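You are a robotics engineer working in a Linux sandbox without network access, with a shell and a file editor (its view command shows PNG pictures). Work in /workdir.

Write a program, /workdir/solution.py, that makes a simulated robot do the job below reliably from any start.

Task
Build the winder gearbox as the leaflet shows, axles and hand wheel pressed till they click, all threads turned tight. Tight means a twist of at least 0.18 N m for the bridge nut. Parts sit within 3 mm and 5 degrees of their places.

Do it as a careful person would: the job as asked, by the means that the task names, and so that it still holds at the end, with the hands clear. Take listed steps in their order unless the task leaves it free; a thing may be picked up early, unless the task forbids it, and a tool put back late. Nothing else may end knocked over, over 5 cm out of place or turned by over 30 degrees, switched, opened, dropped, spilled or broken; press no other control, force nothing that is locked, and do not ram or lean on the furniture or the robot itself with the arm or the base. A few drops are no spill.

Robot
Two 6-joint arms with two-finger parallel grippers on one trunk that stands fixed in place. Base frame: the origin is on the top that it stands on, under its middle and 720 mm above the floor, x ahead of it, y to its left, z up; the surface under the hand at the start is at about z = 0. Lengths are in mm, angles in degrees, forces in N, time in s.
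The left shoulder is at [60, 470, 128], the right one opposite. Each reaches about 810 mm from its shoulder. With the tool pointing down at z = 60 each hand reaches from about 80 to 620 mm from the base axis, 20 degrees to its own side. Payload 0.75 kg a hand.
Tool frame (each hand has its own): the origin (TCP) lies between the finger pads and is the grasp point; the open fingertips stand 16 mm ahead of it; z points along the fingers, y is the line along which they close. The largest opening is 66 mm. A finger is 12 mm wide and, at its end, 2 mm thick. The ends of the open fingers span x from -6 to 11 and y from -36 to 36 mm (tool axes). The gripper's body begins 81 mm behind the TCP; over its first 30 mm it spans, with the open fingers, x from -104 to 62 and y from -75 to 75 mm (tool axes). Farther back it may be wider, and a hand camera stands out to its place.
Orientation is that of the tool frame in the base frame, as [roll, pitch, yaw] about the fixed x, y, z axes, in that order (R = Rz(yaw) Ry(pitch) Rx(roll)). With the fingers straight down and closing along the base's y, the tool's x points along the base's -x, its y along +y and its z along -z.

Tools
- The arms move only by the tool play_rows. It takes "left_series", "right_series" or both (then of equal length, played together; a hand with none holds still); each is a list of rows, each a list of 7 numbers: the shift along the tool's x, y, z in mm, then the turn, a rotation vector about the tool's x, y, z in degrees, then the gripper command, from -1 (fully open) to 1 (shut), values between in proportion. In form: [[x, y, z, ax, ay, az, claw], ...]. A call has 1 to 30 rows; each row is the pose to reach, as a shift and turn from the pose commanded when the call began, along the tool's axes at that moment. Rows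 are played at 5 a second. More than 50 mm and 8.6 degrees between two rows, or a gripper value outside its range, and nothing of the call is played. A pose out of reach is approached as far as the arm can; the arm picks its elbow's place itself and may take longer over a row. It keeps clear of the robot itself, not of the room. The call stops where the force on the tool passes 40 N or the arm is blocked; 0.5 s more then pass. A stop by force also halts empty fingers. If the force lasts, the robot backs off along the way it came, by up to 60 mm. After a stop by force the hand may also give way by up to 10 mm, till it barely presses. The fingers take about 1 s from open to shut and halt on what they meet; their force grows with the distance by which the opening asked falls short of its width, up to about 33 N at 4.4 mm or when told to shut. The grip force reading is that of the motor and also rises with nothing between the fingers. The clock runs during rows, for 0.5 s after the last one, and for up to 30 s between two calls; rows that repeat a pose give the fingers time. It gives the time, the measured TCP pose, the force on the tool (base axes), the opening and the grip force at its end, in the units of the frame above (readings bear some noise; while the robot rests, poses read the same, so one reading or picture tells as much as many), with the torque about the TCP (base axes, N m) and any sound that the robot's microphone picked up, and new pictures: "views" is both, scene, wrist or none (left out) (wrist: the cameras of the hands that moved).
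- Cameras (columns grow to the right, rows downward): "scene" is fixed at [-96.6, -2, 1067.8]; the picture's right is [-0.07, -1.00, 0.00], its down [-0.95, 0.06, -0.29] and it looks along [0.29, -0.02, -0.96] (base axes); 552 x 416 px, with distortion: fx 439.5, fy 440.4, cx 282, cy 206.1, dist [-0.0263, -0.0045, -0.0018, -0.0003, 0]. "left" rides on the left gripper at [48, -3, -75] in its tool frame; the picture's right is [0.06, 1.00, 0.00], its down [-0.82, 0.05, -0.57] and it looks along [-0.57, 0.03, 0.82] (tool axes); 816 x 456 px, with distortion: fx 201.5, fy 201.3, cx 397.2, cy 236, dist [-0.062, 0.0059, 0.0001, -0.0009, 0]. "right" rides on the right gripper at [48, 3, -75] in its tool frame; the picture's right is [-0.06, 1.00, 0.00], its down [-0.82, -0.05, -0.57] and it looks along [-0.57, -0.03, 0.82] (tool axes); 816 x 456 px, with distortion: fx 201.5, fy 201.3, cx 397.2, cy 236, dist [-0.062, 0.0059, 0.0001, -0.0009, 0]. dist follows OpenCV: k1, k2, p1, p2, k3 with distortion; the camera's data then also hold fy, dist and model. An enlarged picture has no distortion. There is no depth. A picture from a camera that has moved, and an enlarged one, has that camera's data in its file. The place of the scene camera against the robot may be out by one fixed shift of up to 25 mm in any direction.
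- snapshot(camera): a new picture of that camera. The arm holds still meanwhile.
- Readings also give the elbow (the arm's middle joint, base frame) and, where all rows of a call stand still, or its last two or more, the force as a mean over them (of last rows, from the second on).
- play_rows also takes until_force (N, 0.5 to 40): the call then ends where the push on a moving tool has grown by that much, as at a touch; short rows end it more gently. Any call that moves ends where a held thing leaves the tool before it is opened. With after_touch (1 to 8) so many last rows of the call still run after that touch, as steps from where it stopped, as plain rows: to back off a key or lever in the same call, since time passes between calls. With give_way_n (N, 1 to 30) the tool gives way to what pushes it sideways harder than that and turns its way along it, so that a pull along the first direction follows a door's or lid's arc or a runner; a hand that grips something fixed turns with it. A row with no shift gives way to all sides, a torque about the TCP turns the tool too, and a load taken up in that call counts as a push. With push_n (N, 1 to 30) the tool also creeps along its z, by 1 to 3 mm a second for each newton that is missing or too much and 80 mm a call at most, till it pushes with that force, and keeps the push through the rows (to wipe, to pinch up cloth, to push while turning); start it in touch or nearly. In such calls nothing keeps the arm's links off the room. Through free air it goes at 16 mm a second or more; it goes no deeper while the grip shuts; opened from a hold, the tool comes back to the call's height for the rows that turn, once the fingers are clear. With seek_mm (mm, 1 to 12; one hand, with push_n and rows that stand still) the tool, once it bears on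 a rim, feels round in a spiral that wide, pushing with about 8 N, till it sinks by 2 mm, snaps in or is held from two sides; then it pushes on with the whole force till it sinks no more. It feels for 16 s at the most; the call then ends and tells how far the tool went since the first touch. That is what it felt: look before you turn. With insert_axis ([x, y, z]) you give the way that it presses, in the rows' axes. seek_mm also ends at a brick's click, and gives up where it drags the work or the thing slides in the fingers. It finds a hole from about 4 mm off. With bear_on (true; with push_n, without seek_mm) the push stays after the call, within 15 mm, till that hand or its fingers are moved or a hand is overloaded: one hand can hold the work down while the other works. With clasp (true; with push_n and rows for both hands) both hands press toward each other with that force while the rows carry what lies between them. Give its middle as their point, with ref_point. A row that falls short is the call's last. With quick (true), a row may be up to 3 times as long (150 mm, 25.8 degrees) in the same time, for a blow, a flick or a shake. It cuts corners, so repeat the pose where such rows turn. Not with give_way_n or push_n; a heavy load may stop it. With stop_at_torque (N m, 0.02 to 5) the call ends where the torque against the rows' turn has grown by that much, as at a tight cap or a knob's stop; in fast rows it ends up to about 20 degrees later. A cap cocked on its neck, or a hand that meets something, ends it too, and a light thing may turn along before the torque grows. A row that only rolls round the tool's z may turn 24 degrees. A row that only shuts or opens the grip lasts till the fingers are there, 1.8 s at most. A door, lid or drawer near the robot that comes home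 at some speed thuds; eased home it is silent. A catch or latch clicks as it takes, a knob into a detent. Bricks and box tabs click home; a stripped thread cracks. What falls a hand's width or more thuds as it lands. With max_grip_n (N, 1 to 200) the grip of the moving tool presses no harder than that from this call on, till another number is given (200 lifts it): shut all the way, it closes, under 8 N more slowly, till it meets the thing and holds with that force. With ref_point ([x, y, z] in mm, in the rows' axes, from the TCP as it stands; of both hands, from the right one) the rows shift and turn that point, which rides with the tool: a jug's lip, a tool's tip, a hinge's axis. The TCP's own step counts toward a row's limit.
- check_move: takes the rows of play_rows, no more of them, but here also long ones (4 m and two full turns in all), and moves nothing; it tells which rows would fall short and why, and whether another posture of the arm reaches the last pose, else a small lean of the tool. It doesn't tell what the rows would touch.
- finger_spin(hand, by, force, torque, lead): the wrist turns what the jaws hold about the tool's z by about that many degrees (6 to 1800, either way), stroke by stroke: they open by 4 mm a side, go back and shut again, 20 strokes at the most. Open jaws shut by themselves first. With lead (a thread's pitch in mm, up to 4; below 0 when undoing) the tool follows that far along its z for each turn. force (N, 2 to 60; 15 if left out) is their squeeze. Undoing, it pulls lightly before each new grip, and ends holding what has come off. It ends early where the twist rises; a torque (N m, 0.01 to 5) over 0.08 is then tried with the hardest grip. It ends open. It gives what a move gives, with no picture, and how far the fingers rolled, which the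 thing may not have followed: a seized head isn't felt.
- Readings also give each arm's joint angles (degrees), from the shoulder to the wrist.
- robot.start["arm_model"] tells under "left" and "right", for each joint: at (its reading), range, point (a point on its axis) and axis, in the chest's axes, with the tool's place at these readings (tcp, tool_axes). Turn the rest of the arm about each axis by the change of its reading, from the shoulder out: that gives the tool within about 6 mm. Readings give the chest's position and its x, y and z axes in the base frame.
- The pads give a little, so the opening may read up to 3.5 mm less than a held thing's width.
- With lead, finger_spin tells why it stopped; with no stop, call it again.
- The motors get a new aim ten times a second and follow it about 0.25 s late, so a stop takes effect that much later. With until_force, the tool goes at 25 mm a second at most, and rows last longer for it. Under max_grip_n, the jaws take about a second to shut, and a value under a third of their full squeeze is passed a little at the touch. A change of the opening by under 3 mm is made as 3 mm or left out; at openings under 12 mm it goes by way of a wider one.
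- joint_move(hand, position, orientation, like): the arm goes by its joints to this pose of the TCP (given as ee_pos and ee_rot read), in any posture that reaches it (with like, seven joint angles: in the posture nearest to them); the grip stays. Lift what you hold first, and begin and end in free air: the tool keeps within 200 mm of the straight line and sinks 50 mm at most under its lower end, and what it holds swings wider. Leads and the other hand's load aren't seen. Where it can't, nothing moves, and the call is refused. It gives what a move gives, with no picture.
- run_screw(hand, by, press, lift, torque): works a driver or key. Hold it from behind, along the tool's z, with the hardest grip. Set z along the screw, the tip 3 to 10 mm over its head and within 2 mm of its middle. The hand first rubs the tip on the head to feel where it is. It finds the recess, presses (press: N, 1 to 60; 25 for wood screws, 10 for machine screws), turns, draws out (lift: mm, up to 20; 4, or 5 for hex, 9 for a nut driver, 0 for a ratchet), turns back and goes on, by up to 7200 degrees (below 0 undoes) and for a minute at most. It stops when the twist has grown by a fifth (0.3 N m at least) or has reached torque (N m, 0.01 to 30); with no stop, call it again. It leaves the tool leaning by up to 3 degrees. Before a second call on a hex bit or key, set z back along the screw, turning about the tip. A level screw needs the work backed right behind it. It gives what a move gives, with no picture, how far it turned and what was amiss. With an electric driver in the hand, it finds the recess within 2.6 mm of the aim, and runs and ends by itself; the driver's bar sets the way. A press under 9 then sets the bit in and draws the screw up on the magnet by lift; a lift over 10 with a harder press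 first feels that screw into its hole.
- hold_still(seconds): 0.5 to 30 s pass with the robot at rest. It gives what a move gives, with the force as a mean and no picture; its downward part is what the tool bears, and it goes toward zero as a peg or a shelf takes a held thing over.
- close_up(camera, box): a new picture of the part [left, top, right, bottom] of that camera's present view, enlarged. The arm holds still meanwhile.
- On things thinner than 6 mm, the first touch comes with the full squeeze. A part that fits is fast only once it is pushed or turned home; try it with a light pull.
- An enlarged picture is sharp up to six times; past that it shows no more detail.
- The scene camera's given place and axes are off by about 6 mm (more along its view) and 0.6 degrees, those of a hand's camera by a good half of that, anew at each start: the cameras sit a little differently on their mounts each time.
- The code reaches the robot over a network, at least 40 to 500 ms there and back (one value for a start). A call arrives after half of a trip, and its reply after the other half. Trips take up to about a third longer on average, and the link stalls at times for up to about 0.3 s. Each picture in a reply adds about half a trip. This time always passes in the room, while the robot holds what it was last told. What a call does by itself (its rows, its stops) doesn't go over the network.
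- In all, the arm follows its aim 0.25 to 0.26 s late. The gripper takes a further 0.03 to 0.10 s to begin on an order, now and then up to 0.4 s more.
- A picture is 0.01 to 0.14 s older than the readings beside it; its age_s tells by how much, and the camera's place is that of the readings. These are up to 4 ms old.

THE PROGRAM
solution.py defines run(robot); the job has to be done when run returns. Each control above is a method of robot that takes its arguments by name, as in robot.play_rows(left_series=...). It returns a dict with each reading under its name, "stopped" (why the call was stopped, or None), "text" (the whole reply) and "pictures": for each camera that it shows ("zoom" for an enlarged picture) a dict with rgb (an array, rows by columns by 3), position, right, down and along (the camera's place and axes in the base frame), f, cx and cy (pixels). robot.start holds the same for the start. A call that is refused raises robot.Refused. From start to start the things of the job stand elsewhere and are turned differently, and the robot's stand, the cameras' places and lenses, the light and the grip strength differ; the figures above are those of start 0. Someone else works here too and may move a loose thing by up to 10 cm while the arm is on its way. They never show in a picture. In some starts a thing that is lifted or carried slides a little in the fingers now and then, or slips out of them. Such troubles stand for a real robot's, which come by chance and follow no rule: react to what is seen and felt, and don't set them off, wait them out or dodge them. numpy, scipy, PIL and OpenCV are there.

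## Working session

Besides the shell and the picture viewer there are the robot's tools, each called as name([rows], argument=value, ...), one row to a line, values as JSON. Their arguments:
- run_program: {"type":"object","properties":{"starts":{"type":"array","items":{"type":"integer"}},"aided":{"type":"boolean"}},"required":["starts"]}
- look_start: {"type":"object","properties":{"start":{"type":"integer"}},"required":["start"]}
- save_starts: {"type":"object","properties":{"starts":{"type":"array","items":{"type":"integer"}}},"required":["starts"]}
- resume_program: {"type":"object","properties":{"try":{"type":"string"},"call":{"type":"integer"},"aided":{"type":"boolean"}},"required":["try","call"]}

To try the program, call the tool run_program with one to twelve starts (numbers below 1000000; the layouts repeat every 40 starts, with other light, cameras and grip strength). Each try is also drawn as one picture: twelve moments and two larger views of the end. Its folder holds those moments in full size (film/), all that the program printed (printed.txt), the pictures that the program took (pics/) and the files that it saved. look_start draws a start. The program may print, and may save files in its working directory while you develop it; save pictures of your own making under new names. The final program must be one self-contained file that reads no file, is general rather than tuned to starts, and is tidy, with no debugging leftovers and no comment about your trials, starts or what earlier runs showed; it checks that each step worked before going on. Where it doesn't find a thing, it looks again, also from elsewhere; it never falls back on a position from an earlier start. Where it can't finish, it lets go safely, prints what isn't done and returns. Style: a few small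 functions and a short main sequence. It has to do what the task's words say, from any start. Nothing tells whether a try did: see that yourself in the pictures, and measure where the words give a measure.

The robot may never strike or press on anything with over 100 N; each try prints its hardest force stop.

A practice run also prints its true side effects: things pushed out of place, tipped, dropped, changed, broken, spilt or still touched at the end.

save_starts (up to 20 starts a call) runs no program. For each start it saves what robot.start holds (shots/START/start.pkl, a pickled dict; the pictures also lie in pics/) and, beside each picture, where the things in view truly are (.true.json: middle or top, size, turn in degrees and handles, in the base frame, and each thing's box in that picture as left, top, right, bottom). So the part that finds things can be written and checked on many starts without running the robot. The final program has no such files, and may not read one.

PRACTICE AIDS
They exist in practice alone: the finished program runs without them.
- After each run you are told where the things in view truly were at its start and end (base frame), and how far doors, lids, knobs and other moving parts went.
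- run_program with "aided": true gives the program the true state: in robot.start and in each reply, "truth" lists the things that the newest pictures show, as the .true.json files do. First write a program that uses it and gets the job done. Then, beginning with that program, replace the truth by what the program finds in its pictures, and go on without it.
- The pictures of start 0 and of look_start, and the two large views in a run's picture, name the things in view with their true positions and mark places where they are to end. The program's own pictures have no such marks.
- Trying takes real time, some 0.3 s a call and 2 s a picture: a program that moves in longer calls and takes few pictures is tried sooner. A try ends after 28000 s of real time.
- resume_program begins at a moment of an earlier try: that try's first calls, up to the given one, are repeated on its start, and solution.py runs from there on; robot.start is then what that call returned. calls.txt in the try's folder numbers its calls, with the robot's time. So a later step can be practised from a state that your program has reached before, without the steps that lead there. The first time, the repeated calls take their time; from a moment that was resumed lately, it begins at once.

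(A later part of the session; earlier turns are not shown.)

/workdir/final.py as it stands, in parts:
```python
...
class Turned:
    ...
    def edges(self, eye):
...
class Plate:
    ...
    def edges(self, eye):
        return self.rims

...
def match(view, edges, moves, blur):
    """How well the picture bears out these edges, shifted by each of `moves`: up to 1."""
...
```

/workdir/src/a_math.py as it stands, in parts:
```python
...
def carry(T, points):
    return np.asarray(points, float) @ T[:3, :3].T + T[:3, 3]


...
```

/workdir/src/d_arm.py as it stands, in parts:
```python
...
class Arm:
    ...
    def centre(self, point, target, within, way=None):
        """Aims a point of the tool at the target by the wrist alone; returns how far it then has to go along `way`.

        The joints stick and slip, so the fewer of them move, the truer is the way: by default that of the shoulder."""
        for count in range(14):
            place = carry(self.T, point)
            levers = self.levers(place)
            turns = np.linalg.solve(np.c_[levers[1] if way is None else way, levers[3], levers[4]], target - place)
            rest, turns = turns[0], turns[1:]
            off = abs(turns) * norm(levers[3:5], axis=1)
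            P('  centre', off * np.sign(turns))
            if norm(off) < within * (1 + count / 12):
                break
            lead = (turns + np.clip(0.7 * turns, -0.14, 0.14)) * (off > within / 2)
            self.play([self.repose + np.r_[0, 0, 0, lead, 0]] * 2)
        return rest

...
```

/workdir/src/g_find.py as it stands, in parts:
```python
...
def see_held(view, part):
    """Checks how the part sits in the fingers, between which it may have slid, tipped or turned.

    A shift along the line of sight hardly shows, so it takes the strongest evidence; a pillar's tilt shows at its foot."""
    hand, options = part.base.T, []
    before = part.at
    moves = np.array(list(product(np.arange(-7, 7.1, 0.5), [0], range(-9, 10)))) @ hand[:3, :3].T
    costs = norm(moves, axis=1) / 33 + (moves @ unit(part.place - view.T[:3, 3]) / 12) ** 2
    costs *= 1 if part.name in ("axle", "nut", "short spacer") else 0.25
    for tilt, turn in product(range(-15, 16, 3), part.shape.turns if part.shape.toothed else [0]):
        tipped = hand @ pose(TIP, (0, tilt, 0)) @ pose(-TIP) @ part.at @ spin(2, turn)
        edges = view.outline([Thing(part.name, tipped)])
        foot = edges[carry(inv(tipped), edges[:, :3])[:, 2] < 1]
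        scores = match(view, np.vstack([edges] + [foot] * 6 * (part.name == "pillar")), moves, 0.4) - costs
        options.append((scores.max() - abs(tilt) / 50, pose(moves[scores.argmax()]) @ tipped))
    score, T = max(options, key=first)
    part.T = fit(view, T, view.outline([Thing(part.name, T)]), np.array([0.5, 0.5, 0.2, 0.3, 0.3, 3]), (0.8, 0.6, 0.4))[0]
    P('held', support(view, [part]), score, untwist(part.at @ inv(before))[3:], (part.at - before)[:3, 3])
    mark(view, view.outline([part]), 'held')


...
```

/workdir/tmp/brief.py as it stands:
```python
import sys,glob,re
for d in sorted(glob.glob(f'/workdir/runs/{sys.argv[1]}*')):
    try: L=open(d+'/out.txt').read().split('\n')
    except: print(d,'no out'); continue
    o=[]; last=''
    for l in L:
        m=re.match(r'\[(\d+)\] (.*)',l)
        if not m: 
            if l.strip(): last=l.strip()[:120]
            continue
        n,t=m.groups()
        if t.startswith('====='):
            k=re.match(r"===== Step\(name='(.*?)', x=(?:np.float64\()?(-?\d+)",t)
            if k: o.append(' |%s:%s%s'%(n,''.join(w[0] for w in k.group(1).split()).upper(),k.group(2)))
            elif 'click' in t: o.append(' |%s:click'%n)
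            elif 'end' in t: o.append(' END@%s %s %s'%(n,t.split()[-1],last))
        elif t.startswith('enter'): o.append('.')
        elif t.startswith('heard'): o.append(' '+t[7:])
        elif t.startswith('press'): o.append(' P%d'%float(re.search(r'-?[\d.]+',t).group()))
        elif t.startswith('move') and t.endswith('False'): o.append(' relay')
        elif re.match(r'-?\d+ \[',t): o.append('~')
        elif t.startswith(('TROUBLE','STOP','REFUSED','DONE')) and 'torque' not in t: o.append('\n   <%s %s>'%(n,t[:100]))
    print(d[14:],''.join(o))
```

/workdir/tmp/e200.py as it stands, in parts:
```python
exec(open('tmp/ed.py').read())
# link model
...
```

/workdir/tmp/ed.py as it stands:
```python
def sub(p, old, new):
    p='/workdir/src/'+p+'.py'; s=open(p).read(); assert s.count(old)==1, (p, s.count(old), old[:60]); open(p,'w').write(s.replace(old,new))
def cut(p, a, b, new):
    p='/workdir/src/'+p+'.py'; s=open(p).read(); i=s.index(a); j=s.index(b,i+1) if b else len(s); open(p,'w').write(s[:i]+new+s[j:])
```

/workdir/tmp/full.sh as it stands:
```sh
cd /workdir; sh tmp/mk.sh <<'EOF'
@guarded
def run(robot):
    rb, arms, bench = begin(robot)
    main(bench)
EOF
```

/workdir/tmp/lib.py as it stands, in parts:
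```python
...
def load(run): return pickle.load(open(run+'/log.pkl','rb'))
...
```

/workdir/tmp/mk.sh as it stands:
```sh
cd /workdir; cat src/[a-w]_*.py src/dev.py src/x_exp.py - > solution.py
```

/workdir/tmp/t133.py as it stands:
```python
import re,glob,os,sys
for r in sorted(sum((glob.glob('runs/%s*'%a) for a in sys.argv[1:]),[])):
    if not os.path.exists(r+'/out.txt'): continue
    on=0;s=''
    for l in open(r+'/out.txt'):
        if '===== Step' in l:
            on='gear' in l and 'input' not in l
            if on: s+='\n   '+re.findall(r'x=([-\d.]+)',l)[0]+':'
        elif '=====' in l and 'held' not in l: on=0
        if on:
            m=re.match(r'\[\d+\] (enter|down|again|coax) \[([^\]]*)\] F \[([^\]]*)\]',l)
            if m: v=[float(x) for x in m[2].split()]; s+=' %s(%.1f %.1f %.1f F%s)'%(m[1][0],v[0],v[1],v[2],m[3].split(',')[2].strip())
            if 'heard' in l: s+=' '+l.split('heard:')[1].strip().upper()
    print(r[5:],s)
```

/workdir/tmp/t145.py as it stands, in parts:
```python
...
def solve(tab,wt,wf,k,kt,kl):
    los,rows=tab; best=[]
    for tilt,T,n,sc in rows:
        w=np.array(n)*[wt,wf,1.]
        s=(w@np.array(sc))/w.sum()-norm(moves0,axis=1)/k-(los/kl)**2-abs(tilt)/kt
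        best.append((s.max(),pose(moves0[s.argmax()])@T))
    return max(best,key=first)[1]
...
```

```bash
cd /workdir && python3 tmp/brief.py 090 | grep -v start40 | sed -n 9,60p | fold -w 250; for s in 41 42 43 44 45 46 47; do echo $s $(grep -c "heard.*click" runs/090_start$s/out.txt) $(grep "tight " runs/090_start$s/out.txt | cut -d' ' -f3,4) $(grep "RES round" runs/090_start$s/out.txt); done
```

```text
090_start41  |85:A72 relay.. snap |133:A36. snap |155:A0. snap |178:A-36. snap |202:A-72. snap |227:SS0. |246:MS36 relay. pop |284:click P36 snap |296:LS72 pop. |315:click P72 snap |326:IG-72.. |364:DG-36. pop |391:click P-36 snap |404:DG0. |425:DG36
 pop. |444:click P36 snap |453:OG72 pop. |476:click P72 snap |486:P-115.. |518:P115 relay. |559:B0. |581:N-115. |653:N115 relay. |754:HW-72 relay |810:click P-72 snap
   <831 DONE> END@831 1649.10 
090_start42  |71:A72. snap |95:A36. snap |121:A0.. snap |154:A-36. snap |185:A-72. snap |208:SS0 pop. |227:click P0 snap |239:MS36. pop |260:click P36 snap |272:LS72 relay pop. |314:click P72 snap |326:IG-72. |348:DG-36. pop |368:click P-36 snap |382
:DG0 pop. |405:click P0 snap |422:DG36 pop. |444:click P36 snap |456:OG72 pop. |477:click P72 snap |487:P-115. |509:P115 relay. |550:B0. |572:N-115. |649:N115 relay. |743:HW-72 relay |784:click P-72 snap
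   <803 DONE> END@803 1773.80 
090_start43  |87:A-72....... snap |179:A-36 relay.. snap |231:A0. snap |257:A36. snap |282:A72. snap |305:SS0 relay pop. |343:click P0 snap |355:MS36 relay pop. |396:click P36 snap |405:LS72. |425:IG-72. |446:DG-36 pop. |465:click P-36 snap |476:DG0 
pop. |497:click P0 snap |510:DG36 pop. |530:click P36 snap |542:OG72. |563:P-115 relay. |603:P115. |626:B0. pop |649:click P0 P36 snap |674:N-115 relay. |765:N115 relay. |857:HW-72 |882:click P-72 snap
   <899 DONE> END@899 1887.50 
090_start44  |71:A-72. snap |96:A-36. snap |120:A0. snap |146:A36. snap |168:A72. snap |191:SS0 pop. |211:click P0 snap |224:MS36. pop |246:click P36 snap |259:LS72. |280:IG-72. |302:DG-36 pop. |321:click P-36 snap |331:DG0 pop. |350:click P0 snap |3
61:DG36 pop. |382:click P36 snap |394:OG72 relay. |436:P-115 relay. |474:P115. |496:B0. |526:N-115 relay. |627:N115. |698:HW-72 |747:click P-72 snap
   <772 DONE> END@772 1781.30 
090_start45  |71:A72. snap |97:A36. snap |120:A0. snap |149:A-36. snap |177:A-72. snap |201:SS0 pop. |224:click P0 snap |237:MS36 pop. |259:click P36 snap |271:LS72. pop |295:click P72 snap |312:IG-72 relay. |354:DG-36. |377:DG0 pop. |399:click P0 sn
ap |411:DG36 pop. |438:click P36 snap |450:OG72 pop. |469:click P72 snap |480:P-115. |506:P115 relay. |549:B0. |573:N-115. |642:N115 relay. |733:HW-72 relay |794:click P-72 snap
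   <817 DONE> END@817 1987.50 
090_start46  |73:A-72. snap |96:A-36. snap |118:A0. snap |144:A36. snap |169:A72. snap |192:SS0. |211:MS36. pop |232:click P36 snap |242:LS72 pop. |263:click P72 snap |272:IG-72. |296:DG-36 pop. |315:click P-36 snap |325:DG0. |344:DG36 pop. |365:clic
k P36 snap |383:OG72 pop. pop |407:click P72 snap pop P72 snap P36 snap |444:P-115. |467:P115. |490:B0. |514:N-115. |591:N115. |662:HW-72 |688:click P-72 snap
   <712 DONE> END@712 1528.40 
090_start47  |83:A72 relay.. snap |128:A36 relay.. snap |176:A0.. snap |210:A-36. snap |236:A-72. snap |260:SS0 pop. |283:click P0 snap |298:MS36 pop. |319:click P36 snap |330:LS72 pop. |350:click P72 snap |362:IG-72. |384:DG-36 pop. |403:click P-36 
snap |415:DG0 pop. |437:click P0 snap |451:DG36 pop. |472:click P36 snap |483:OG72 pop. |503:click P72 snap |512:P-115. |536:P115. |560:B0. |581:N-115. |652:N115. |722:HW-72 |744:click P-72 snap
   <764 DONE> END@764 1849.80 
41 0 2194.14 0.57 2172.07 0.40
42 0 2160.80 0.44 2170.06 0.46
43 0 2175.18 0.44 2185.69 0.45
44 0 2313.69 0.43 2165.21 0.46
45 0 2183.60 0.50 2232.66 0.55
46 0 2170.41 0.44 2171.26 0.48
47 0 2168.01 0.41 2180.01 0.54
```

```bash
cd /workdir && cat > tmp/e210.py <<'EOF'
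exec(open('tmp/ed.py').read())
sub('g_find','''        foot = edges[carry(inv(tipped), edges[:, :3])[:, 2] < 1]
        scores = match(view, np.vstack([edges] + [foot] * 6 * (part.name == "pillar")), moves, 0.4) - costs
''','''        heights = carry(inv(tipped), edges[:, :3])[:, 2]
        ends = edges[(heights < 1.3) | (heights > 63.9)]
        scores = match(view, np.vstack([edges] + [ends] * 6 * (part.name in ("pillar", "axle"))), moves, 0.4) - costs
''')
sub('g_find',"so it takes the strongest evidence; a pillar's tilt shows at its foot.","so it takes the strongest evidence; a rod's tilt shows at its ends.")
EOF
python3 tmp/e210.py; cat tmp/t124.py; python3 tmp/t124.py 090; python3 tmp/t133.py 090 | tail -45
```

```text
import pickle,re,sys,glob,numpy as np,collections
src=''.join(open(f).read() for f in sorted(glob.glob('/workdir/src/[a-w]_*.py'))); exec(src)
np.set_printoptions(suppress=True,precision=2,floatmode='fixed',sign=' ',linewidth=200)
def qof(r,name,side):
    return joints_for(pose(r[name+'_ee_pos'],Rotation.from_euler('xyz',r[name+'_ee_rot'],degrees=True).as_rotvec(degrees=True)),side)
ALL=[]
for r in sorted(sum((glob.glob('runs/%s*'%a) for a in sys.argv[1:]),[])):
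    try: L=pickle.load(open(r+'/log.pkl','rb'))
    except Exception: continue
    GL=pickle.load(open(r+'/gl.pkl','rb'))
    seqs=[];last=-9
    for l in open(r+'/out.txt'):
        m=re.match(r"\[(\d+)\]   centre \[([^\]]*)\]",l)
        if m:
            n=int(m.group(1)); e=np.array([float(x) for x in m.group(2).split()])
            if n!=last+1 : seqs.append([])
            seqs[-1].append((n,e)); last=n
    its=[len(s) for s in seqs]; bad=sum(len(s)>=8 and norm(s[7][1])>0.6 for s in seqs)
    print(r[5:],'n',len(seqs),'mean its %.1f'%np.mean(its),'unconverged',bad,collections.Counter(its).most_common())
    for s in seqs:
        n0=s[0][0]; g=[g for g in GL if g['n']==n0]
        if not g: continue
        side=g[0]['side']; name='left' if side>0 else 'right'; cmd=tool_at(g[0]['c'],side)
        for n,e in s:
            if n+1>=len(L) or len(L[n+1][1].get(name+'_series',[]))!=2: break
            before=joints_for(cmd,side)
            cmd=cmd@twist(np.array(L[n+1][1][name+'_series'][-1][:6])); a=joints_for(cmd,side)
            q0,q1=qof(L[n][2],name,side),qof(L[n+1][2],name,side)
            ALL.append((r[5:],n,side,before-q0-sag(q0),a-q0-sag(q0),q1-q0,e))
pickle.dump(ALL,open('tmp/centre.pkl','wb'))
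for x in ALL:
    if x[0]=='088_start16' and 377<x[1]<387: print(x[1],'lead0',x[3][3:5],'lead1',x[4][3:5],'moved',x[5])
090_start40 n 82 mean its 3.7 unconverged 9 [(2, 22), (3, 18), (1, 12), (4, 9), (6, 6), (5, 6), (9, 4), (12, 1), (14, 1), (8, 1), (11, 1), (10, 1)]
090_start41 n 31 mean its 3.2 unconverged 2 [(1, 10), (2, 7), (6, 3), (5, 3), (3, 3), (4, 3), (8, 1), (14, 1)]
090_start42 n 30 mean its 2.9 unconverged 1 [(3, 11), (2, 9), (4, 4), (1, 3), (5, 2), (8, 1)]
090_start43 n 36 mean its 2.7 unconverged 0 [(2, 9), (3, 9), (1, 9), (4, 5), (6, 2), (5, 1), (7, 1)]
090_start44 n 28 mean its 3.0 unconverged 2 [(1, 12), (2, 7), (3, 3), (4, 2), (5, 1), (14, 1), (15, 1), (6, 1)]
090_start45 n 28 mean its 3.9 unconverged 1 [(3, 6), (1, 6), (2, 5), (5, 3), (4, 3), (7, 2), (6, 2), (21, 1)]
090_start46 n 30 mean its 2.6 unconverged 0 [(1, 9), (2, 7), (3, 6), (5, 6), (4, 2)]
090_start47 n 33 mean its 2.8 unconverged 0 [(4, 9), (3, 9), (2, 7), (1, 6), (6, 1), (5, 1)]
090_start40 
090_start41 
   -36.35: e(-0.5 -1.0 53.0 F1.5) c(0.0 -0.9 52.8 F1.4) c(0.1 -0.8 52.6 F2.2) POP c(-1.9 1.6 41.4 F0.0) d(0.3 -0.2 0.3 F1.7)
   0: e(-0.4 -0.1 38.2 F-1.2) d(0.4 0.2 0.1 F3.9)
   36.35: POP e(-1.6 -1.1 30.2 F1.3) d(-0.4 0.0 -0.8 F6.6)
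   72.7: POP e(-0.5 -1.9 20.1 F1.0) d(-0.1 -0.5 -0.7 F7.0)
090_start42 
   -36.35: e(-0.5 -0.2 49.4 F0.3) POP d(-0.0 -0.1 0.4 F8.1)
   0: POP e(-2.5 -1.2 36.3 F-2.1) d(-0.4 0.3 -0.6 F4.9)
   36.35: POP e(-0.2 1.2 30.7 F1.7) d(-0.1 -0.2 -0.7 F8.1)
   72.7: POP e(-0.1 -1.0 21.4 F1.8) d(-1.6 0.0 -0.5 F6.1)
090_start43 
   -36.35: POP e(-0.8 -0.8 49.6 F1.2) d(-0.1 0.5 -0.3 F8.3)
   0: POP e(-0.4 1.4 37.6 F0.0) d(-0.0 1.1 -0.5 F6.7)
   36.35: POP e(-1.3 0.9 30.2 F0.6) d(0.4 0.7 -0.5 F6.3)
   72.7: e(0.3 -0.1 22.1 F2.2) d(0.2 0.6 -1.3 F3.7)
090_start44 
   -36.35: POP e(-1.7 -1.3 46.6 F-0.6) d(0.0 -0.0 0.3 F7.0)
   0: POP e(-1.5 0.1 37.6 F0.0) d(0.5 0.1 -0.4 F9.2)
   36.35: POP e(-0.7 -1.6 30.4 F1.0) d(0.6 0.5 -0.4 F1.8)
   72.7: e(-0.4 -0.8 24.2 F4.4) c(-0.8 -0.2 22.2 F3.8) d(-0.9 -0.2 0.2 F3.8)
090_start45 
   -36.35: e(-0.6 0.1 48.2 F-0.9) d(0.1 -0.2 -0.5 F2.1)
   0: POP e(-0.5 -0.3 38.2 F0.5) d(1.0 0.2 -0.6 F8.9)
   36.35: POP e(-1.5 -0.4 27.0 F-1.4) d(-0.3 -0.6 -0.6 F3.1)
   72.7: POP e(-0.3 -1.1 21.2 F2.7) d(0.2 0.2 -0.3 F9.5)
090_start46 
   -36.35: POP e(-2.0 -0.6 46.3 F-1.5) d(0.9 -0.0 -0.7 F5.9)
   0: e(0.0 -0.3 37.7 F-1.9) d(-0.1 0.1 -0.4 F4.2)
   36.35: POP e(0.1 -0.7 30.1 F2.5) d(-0.9 0.4 0.2 F3.7)
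   72.7: POP e(-1.5 1.6 18.1 F-1.7) POP d(1.9 -1.8 5.5 F3.3) a(1.0 -0.2 -0.1 F3.9)
090_start47 
   -36.35: POP e(-1.1 -1.1 46.3 F0.2) d(-0.1 -0.3 -0.1 F8.8)
   0: POP e(-1.3 0.5 39.3 F1.5) d(-0.5 -0.7 -0.2 F7.0)
   36.35: POP e(-1.8 -0.3 29.3 F-0.2) d(-1.2 -0.4 -0.6 F7.6)
   72.7: POP e(-0.4 -0.8 21.2 F0.8) d(-1.1 -0.5 -0.5 F9.7)
```

View /workdir/runs/090_start44/film.png

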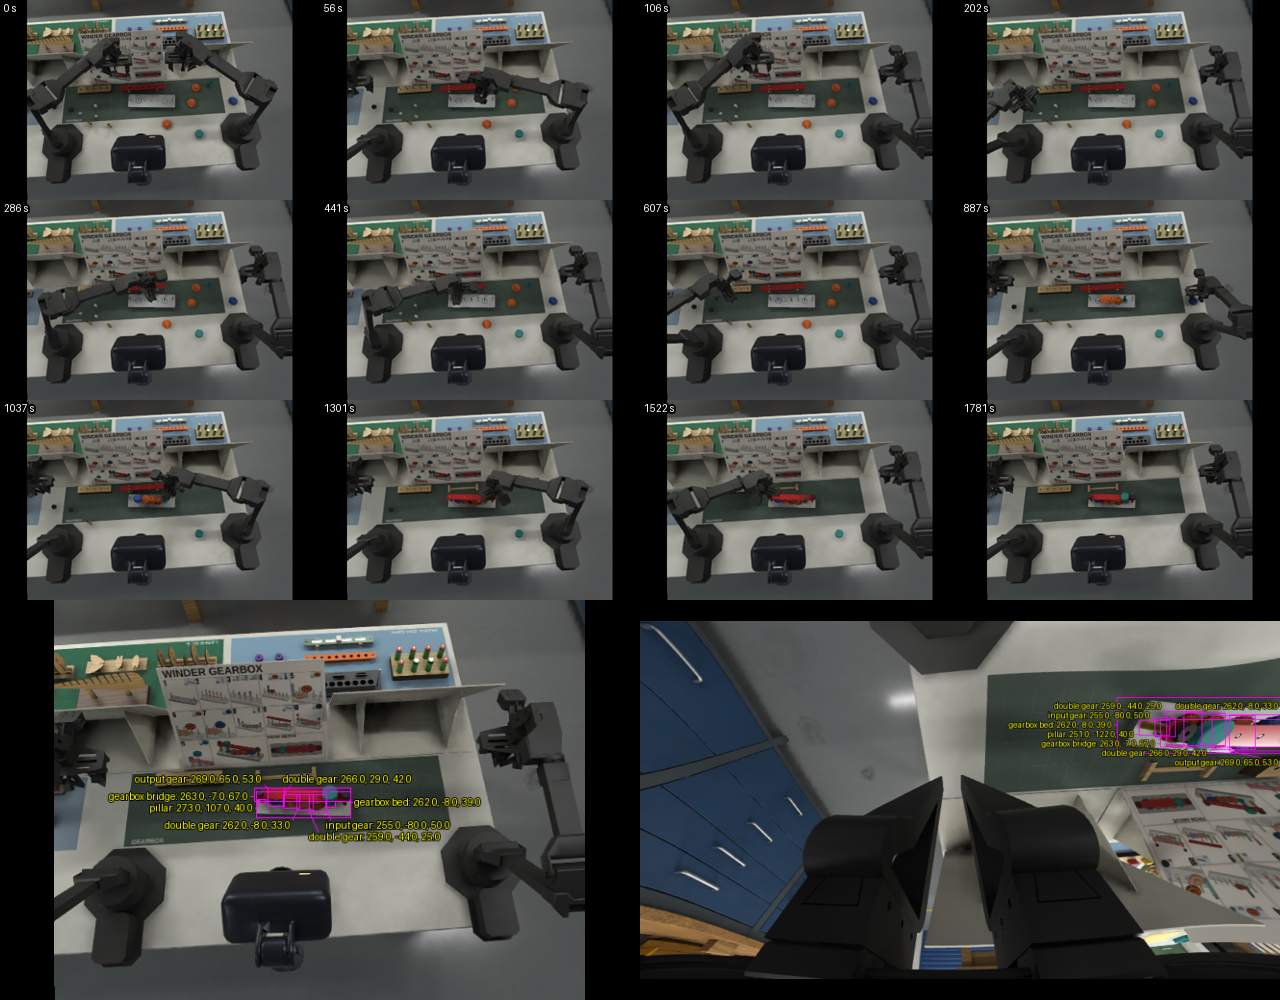

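```bash
cd /workdir && python3 - <<'EOF'
import pickle,numpy as np,itertools
np.set_printoptions(suppress=True,precision=2,floatmode='fixed',sign=' ',linewidth=200)
A=pickle.load(open('tmp/centre.pkl','rb'))
seqs=[];last=None
for x in A:
    if last is None or x[0]!=last[0] or x[1]!=last[1]+1: seqs.append([])
    seqs[-1].append(x); last=x
k=0
for s in seqs:
    if len(s)>=7 and (s[0][0]!='090_start40' or k<2):
        k+=s[0][0]=='090_start40'
        print(s[0][0],s[0][1])
        for x in s: print('    err',x[6],'lead',x[4][3:5],'moved',x[5])
EOF
```

```text
090_start40 406
    err [-0.20 -2.52] lead [-0.10 -0.79] moved [-0.00 -0.04  0.11 -0.17 -1.11  0.26]
    err [ 0.45  1.67] lead [ 0.07  0.50] moved [-0.01 -0.03  0.05 -0.00 -0.02  0.00]
    err [ 0.49  1.54] lead [ 0.09  0.49] moved [ 0.00 -0.01  0.04 -0.00 -0.03  0.01]
    err [ 0.45  1.47] lead [ 0.07  0.50] moved [ 0.00 -0.02  0.03 -0.00 -0.01  0.01]
    err [ 0.41  1.37] lead [ 0.06  0.49] moved [-0.01  0.10  0.07 -0.03  0.00 -0.04]
    err [ 0.52  1.01] lead [ 0.14  0.30] moved [-0.00 -0.02  0.10 -0.01 -0.18  0.03]
    err [ 0.50  1.28] lead [ 0.13  0.34] moved [ 0.00 -0.01  0.04 -0.00 -0.03  0.01]
    err [ 0.46  1.21] lead [ 0.12  0.35] moved [ 0.00 -0.02  0.03 -0.00 -0.01  0.01]
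    err [ 0.42  1.12] lead [ 0.10  0.34] moved [-0.01 -0.01  0.01 -0.00 -0.01 -0.01]
    err [ 0.51  1.08] lead [ 0.14  0.34] moved [ 0.01  0.04 -0.04 -0.01  0.04  0.11]
    err [ 0.42  1.12] lead [ 0.11  0.31] moved [ 0.01 -0.09  0.19 -0.01 -0.19  0.04]
090_start40 431
    err [ 0.84 -3.11] lead [ 0.27 -0.88] moved [ 0.02 -0.05  0.09  0.03 -1.07  0.20]
    err [ 0.51  0.97] lead [ 0.20  0.45] moved [ 0.02  0.07  0.26 -0.27 -0.14  0.12]
    err [ 1.24  0.41] lead [ 0.41  0.08] moved [-0.02 -0.02  0.15 -0.01 -0.22  0.02]
    err [ 1.41  0.65] lead [ 0.46  0.20] moved [ 0.00 -0.05  0.14 -0.02 -0.15  0.13]
    err [ 1.39  0.66] lead [ 0.47  0.35] moved [ 0.00  0.00  0.00  0.00  0.00  0.00]
    err [ 1.39  0.66] lead [ 0.47  0.35] moved [-0.02  0.06  0.06 -0.02 -0.08  0.12]
    err [ 1.60  0.73] lead [ 0.55  0.27] moved [-0.01 -0.05  0.14 -0.01 -0.18  0.02]
    err [ 1.63  0.85] lead [ 0.56  0.40] moved [-0.02  0.01  0.08  0.10 -0.09 -0.02]
    err [ 1.37  0.84] lead [ 0.50  0.28] moved [-0.04  0.02 -0.05  0.11  0.05  0.01]
    err [ 1.37  0.79] lead [ 0.49  0.20] moved [-0.05 -0.01 -0.02  0.12  0.02 -0.10]
    err [ 1.36  0.73] lead [ 0.37  0.26] moved [ 0.00  0.02 -0.04 -0.01  0.05  0.10]
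    err [ 1.36  0.71] lead [ 0.37  0.20] moved [ 0.00 -0.03  0.02 -0.00  0.00  0.00]
    err [ 1.31  0.59] lead [ 0.36  0.16] moved [-0.04 -0.03  0.03  0.11 -0.08  0.02]
    err [ 1.27  0.75] lead [ 0.34  0.30] moved [-0.00  0.02 -0.03  0.00  0.01 -0.01]
090_start41 340
    err [-1.87 -0.97] lead [-0.59 -0.22] moved [ 0.06  0.06 -0.09 -0.31  0.06  0.07]
    err [-1.14 -0.82] lead [-0.32 -0.22] moved [-0.01  0.01 -0.05  0.00  0.04 -0.01]
    err [-1.05 -0.79] lead [-0.41 -0.26] moved [-0.00 -0.05  0.07 -0.01 -0.12  0.00]
    err [-0.99 -0.55] lead [-0.38 -0.05] moved [-0.02 -0.02  0.01 -0.09  0.12  0.01]
    err [-0.37 -1.13] lead [-0.17 -0.25] moved [-0.05 -0.03  0.01  0.02  0.02 -0.06]
    err [ 0.11 -1.25] lead [-0.05 -0.29] moved [-0.00 -0.02  0.00  0.00  0.02 -0.01]
    err [ 0.15 -1.37] lead [-0.05 -0.24] moved [ 0.03  0.15 -0.43 -0.11  0.29  0.06]
090_start41 788
    err [-1.17 -0.71] lead [-0.44 -0.27] moved [ 0.01  0.04  0.03 -0.09  0.13  0.02]
    err [-0.91 -1.35] lead [-0.38 -0.48] moved [-0.00 -0.06  0.08 -0.00 -0.12 -0.01]
    err [-0.86 -1.23] lead [-0.36 -0.32] moved [-0.01  0.01 -0.06 -0.00  0.05 -0.00]
    err [-0.81 -1.17] lead [-0.35 -0.36] moved [ 0.00  0.03 -0.07  0.00  0.04  0.01]
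    err [-0.84 -1.04] lead [-0.36 -0.36] moved [-0.01  0.02 -0.05 -0.00  0.03 -0.00]
    err [-0.79 -0.96] lead [-0.35 -0.38] moved [-0.00 -0.06  0.09 -0.00 -0.12 -0.01]
    err [-0.73 -0.84] lead [-0.32 -0.22] moved [ 0.00  0.03 -0.08  0.00  0.06  0.01]
    err [-0.77 -0.72] lead [-0.33 -0.24] moved [ 0.00 -0.03  0.01 -0.01 -0.17 -0.01]
    err [-0.76 -0.08] lead [-0.33  0.05] moved [ 0.00  0.03 -0.05  0.00  0.02  0.00]
    err [-0.80  0.06] lead [-0.34  0.03] moved [ 0.00 -0.00 -0.01 -0.00  0.02  0.00]
    err [-0.80  0.05] lead [-0.34  0.01] moved [ 0.00  0.00  0.00  0.00  0.00  0.00]
    err [-0.80  0.05] lead [-0.34  0.01] moved [ 0.00  0.00  0.00  0.00  0.00  0.00]
    err [-0.80  0.05] lead [-0.34  0.01] moved [ 0.00 -0.00 -0.01 -0.00  0.02  0.00]
    err [-0.80  0.05] lead [-0.34 -0.01] moved [ 0.00 -0.08  0.13 -0.00 -0.15 -0.01]
090_start42 168
    err [-0.21 -0.79] lead [ 0.05 -0.31] moved [-0.00 -0.03  0.12 -0.03 -0.60 -0.00]
    err [-0.08  1.19] lead [ 0.08  0.43] moved [ 0.01 -0.03  0.07  0.00 -0.04  0.01]
    err [-0.17  1.04] lead [ 0.08  0.43] moved [ 0.01 -0.02  0.03  0.00 -0.01  0.01]
    err [-0.22  0.95] lead [ 0.08  0.42] moved [ 0.01  0.02 -0.01  0.00 -0.01  0.01]
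    err [-0.31  1.02] lead [-0.05  0.45] moved [ 0.01 -0.02  0.03  0.00 -0.01  0.01]
    err [-0.36  0.93] lead [-0.07  0.44] moved [ 0.01 -0.02  0.03  0.00 -0.01  0.01]
    err [-0.41  0.84] lead [-0.09  0.43] moved [ 0.01  0.05 -0.11  0.03  0.15  0.00]
090_start44 715
    err [ 0.29 -0.79] lead [ 0.11 -0.28] moved [ 0.02  0.02  0.01  0.00 -0.03  0.02]
    err [ 0.15 -0.73] lead [-0.02 -0.22] moved [-0.01  0.02 -0.05 -0.00  0.03 -0.01]
    err [ 0.19 -0.60] lead [ 0.07 -0.20] moved [ 0.01  0.01 -0.05  0.00  0.04  0.01]
    err [ 0.15 -0.54] lead [-0.02 -0.21] moved [-0.01  0.01 -0.00 -0.01 -0.30 -0.01]
    err [ 0.26  0.67] lead [ 0.11  0.32] moved [ 0.01 -0.01  0.01 -0.00 -0.10  0.01]
    err [ 0.21  1.02] lead [ 0.09  0.43] moved [-0.01 -0.02  0.03 -0.00 -0.01 -0.01]
    err [ 0.26  0.93] lead [ 0.11  0.42] moved [ 0.02  0.05 -0.06  0.02  0.51  0.02]
    err [ 0.01 -0.75] lead [-0.03 -0.30] moved [ 0.01 -0.05  0.06 -0.00 -0.11  0.01]
    err [-0.03 -0.63] lead [-0.02 -0.14] moved [-0.01  0.03 -0.05  0.01  0.23 -0.01]
    err [ 0.02 -1.25] lead [-0.03 -0.35] moved [ 0.00  0.03 -0.09  0.00  0.06  0.00]
    err [ 0.02 -1.05] lead [-0.03 -0.36] moved [ 0.00 -0.08  0.07 -0.00 -0.10  0.00]
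    err [ 0.02 -1.03] lead [-0.03 -0.26] moved [-0.01  0.02 -0.05 -0.00  0.03 -0.01]
    err [ 0.06 -0.90] lead [-0.03 -0.25] moved [ 0.00  0.04 -0.08  0.00  0.04  0.00]
    err [ 0.06 -0.69] lead [-0.03 -0.19] moved [ 0.00 -0.01 -0.01 -0.00  0.02  0.00]
090_start45 769
    err [-1.59 -0.59] lead [-0.54 -0.22] moved [-0.00 -0.07  0.17 -0.56 -0.14  0.04]
    err [ 0.51 -0.88] lead [ 0.31 -0.20] moved [-0.01  0.06 -0.07  0.01 -0.30 -0.01]
    err [ 0.54  0.64] lead [ 0.32  0.35] moved [ 0.01 -0.05  0.01  0.36  0.15  0.01]
    err [-0.85  0.04] lead [-0.35  0.13] moved [-0.02 -0.01 -0.00  0.03  0.11 -0.02]
    err [-0.85 -0.37] lead [-0.38 -0.04] moved [-0.01  0.01 -0.04 -0.00  0.03 -0.01]
    err [-0.79 -0.29] lead [-0.37 -0.04] moved [ 0.00 -0.01 -0.01 -0.00  0.02  0.00]
    err [-0.79 -0.30] lead [-0.37 -0.06] moved [-0.01  0.01 -0.04 -0.00  0.03 -0.01]
    err [-0.74 -0.23] lead [-0.35 -0.05] moved [-0.01  0.01 -0.04 -0.00  0.03 -0.01]
    err [-0.69 -0.15] lead [-0.33  0.02] moved [-0.00 -0.02  0.05  0.00 -0.03 -0.00]
    err [-0.66 -0.28] lead [-0.31 -0.07] moved [-0.01  0.01 -0.04 -0.00  0.03 -0.01]
```

```bash
cd /workdir && cat > tmp/e211.py <<'EOF'
exec(open('tmp/ed.py').read())
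sub('d_arm','''        for count in range(14):
            place = carry(self.T, point)
            levers = self.levers(place)
            turns = np.linalg.solve(np.c_[levers[1] if way is None else way, levers[3], levers[4]], target - place)
            rest, turns = turns[0], turns[1:]
''','''        turns = urge = np.zeros(2)
        for count in range(14):
            place = carry(self.T, point)
            levers = self.levers(place)
            steps = np.linalg.solve(np.c_[levers[1] if way is None else way, levers[3], levers[4]], target - place)
            stuck = abs(steps[1:] - turns) < 0.25 * abs(turns)
            rest, turns, urge = steps[0], steps[1:], (urge + 0.05 * np.sign(turns)) * stuck
''')
sub('d_arm','lead = (turns + np.clip(0.7 * turns, -0.14, 0.14)) * (off > within / 2)','lead = (turns + np.clip(0.7 * turns, -0.14, 0.14) + urge) * (off > within / 2)')
EOF
python3 tmp/e211.py; sh tmp/full.sh; python3 tmp/lint.py | grep -v "unused local" | head -3; df -h /workdir | tail -1; du -sh runs
```

```text
undefined top above
unused: ['os', 'run', 'say', 'snap', 'time', 'truths']
unused attrs: []
/dev/vda        252G  4.9G   77G   7% /
3.0G	runs
```

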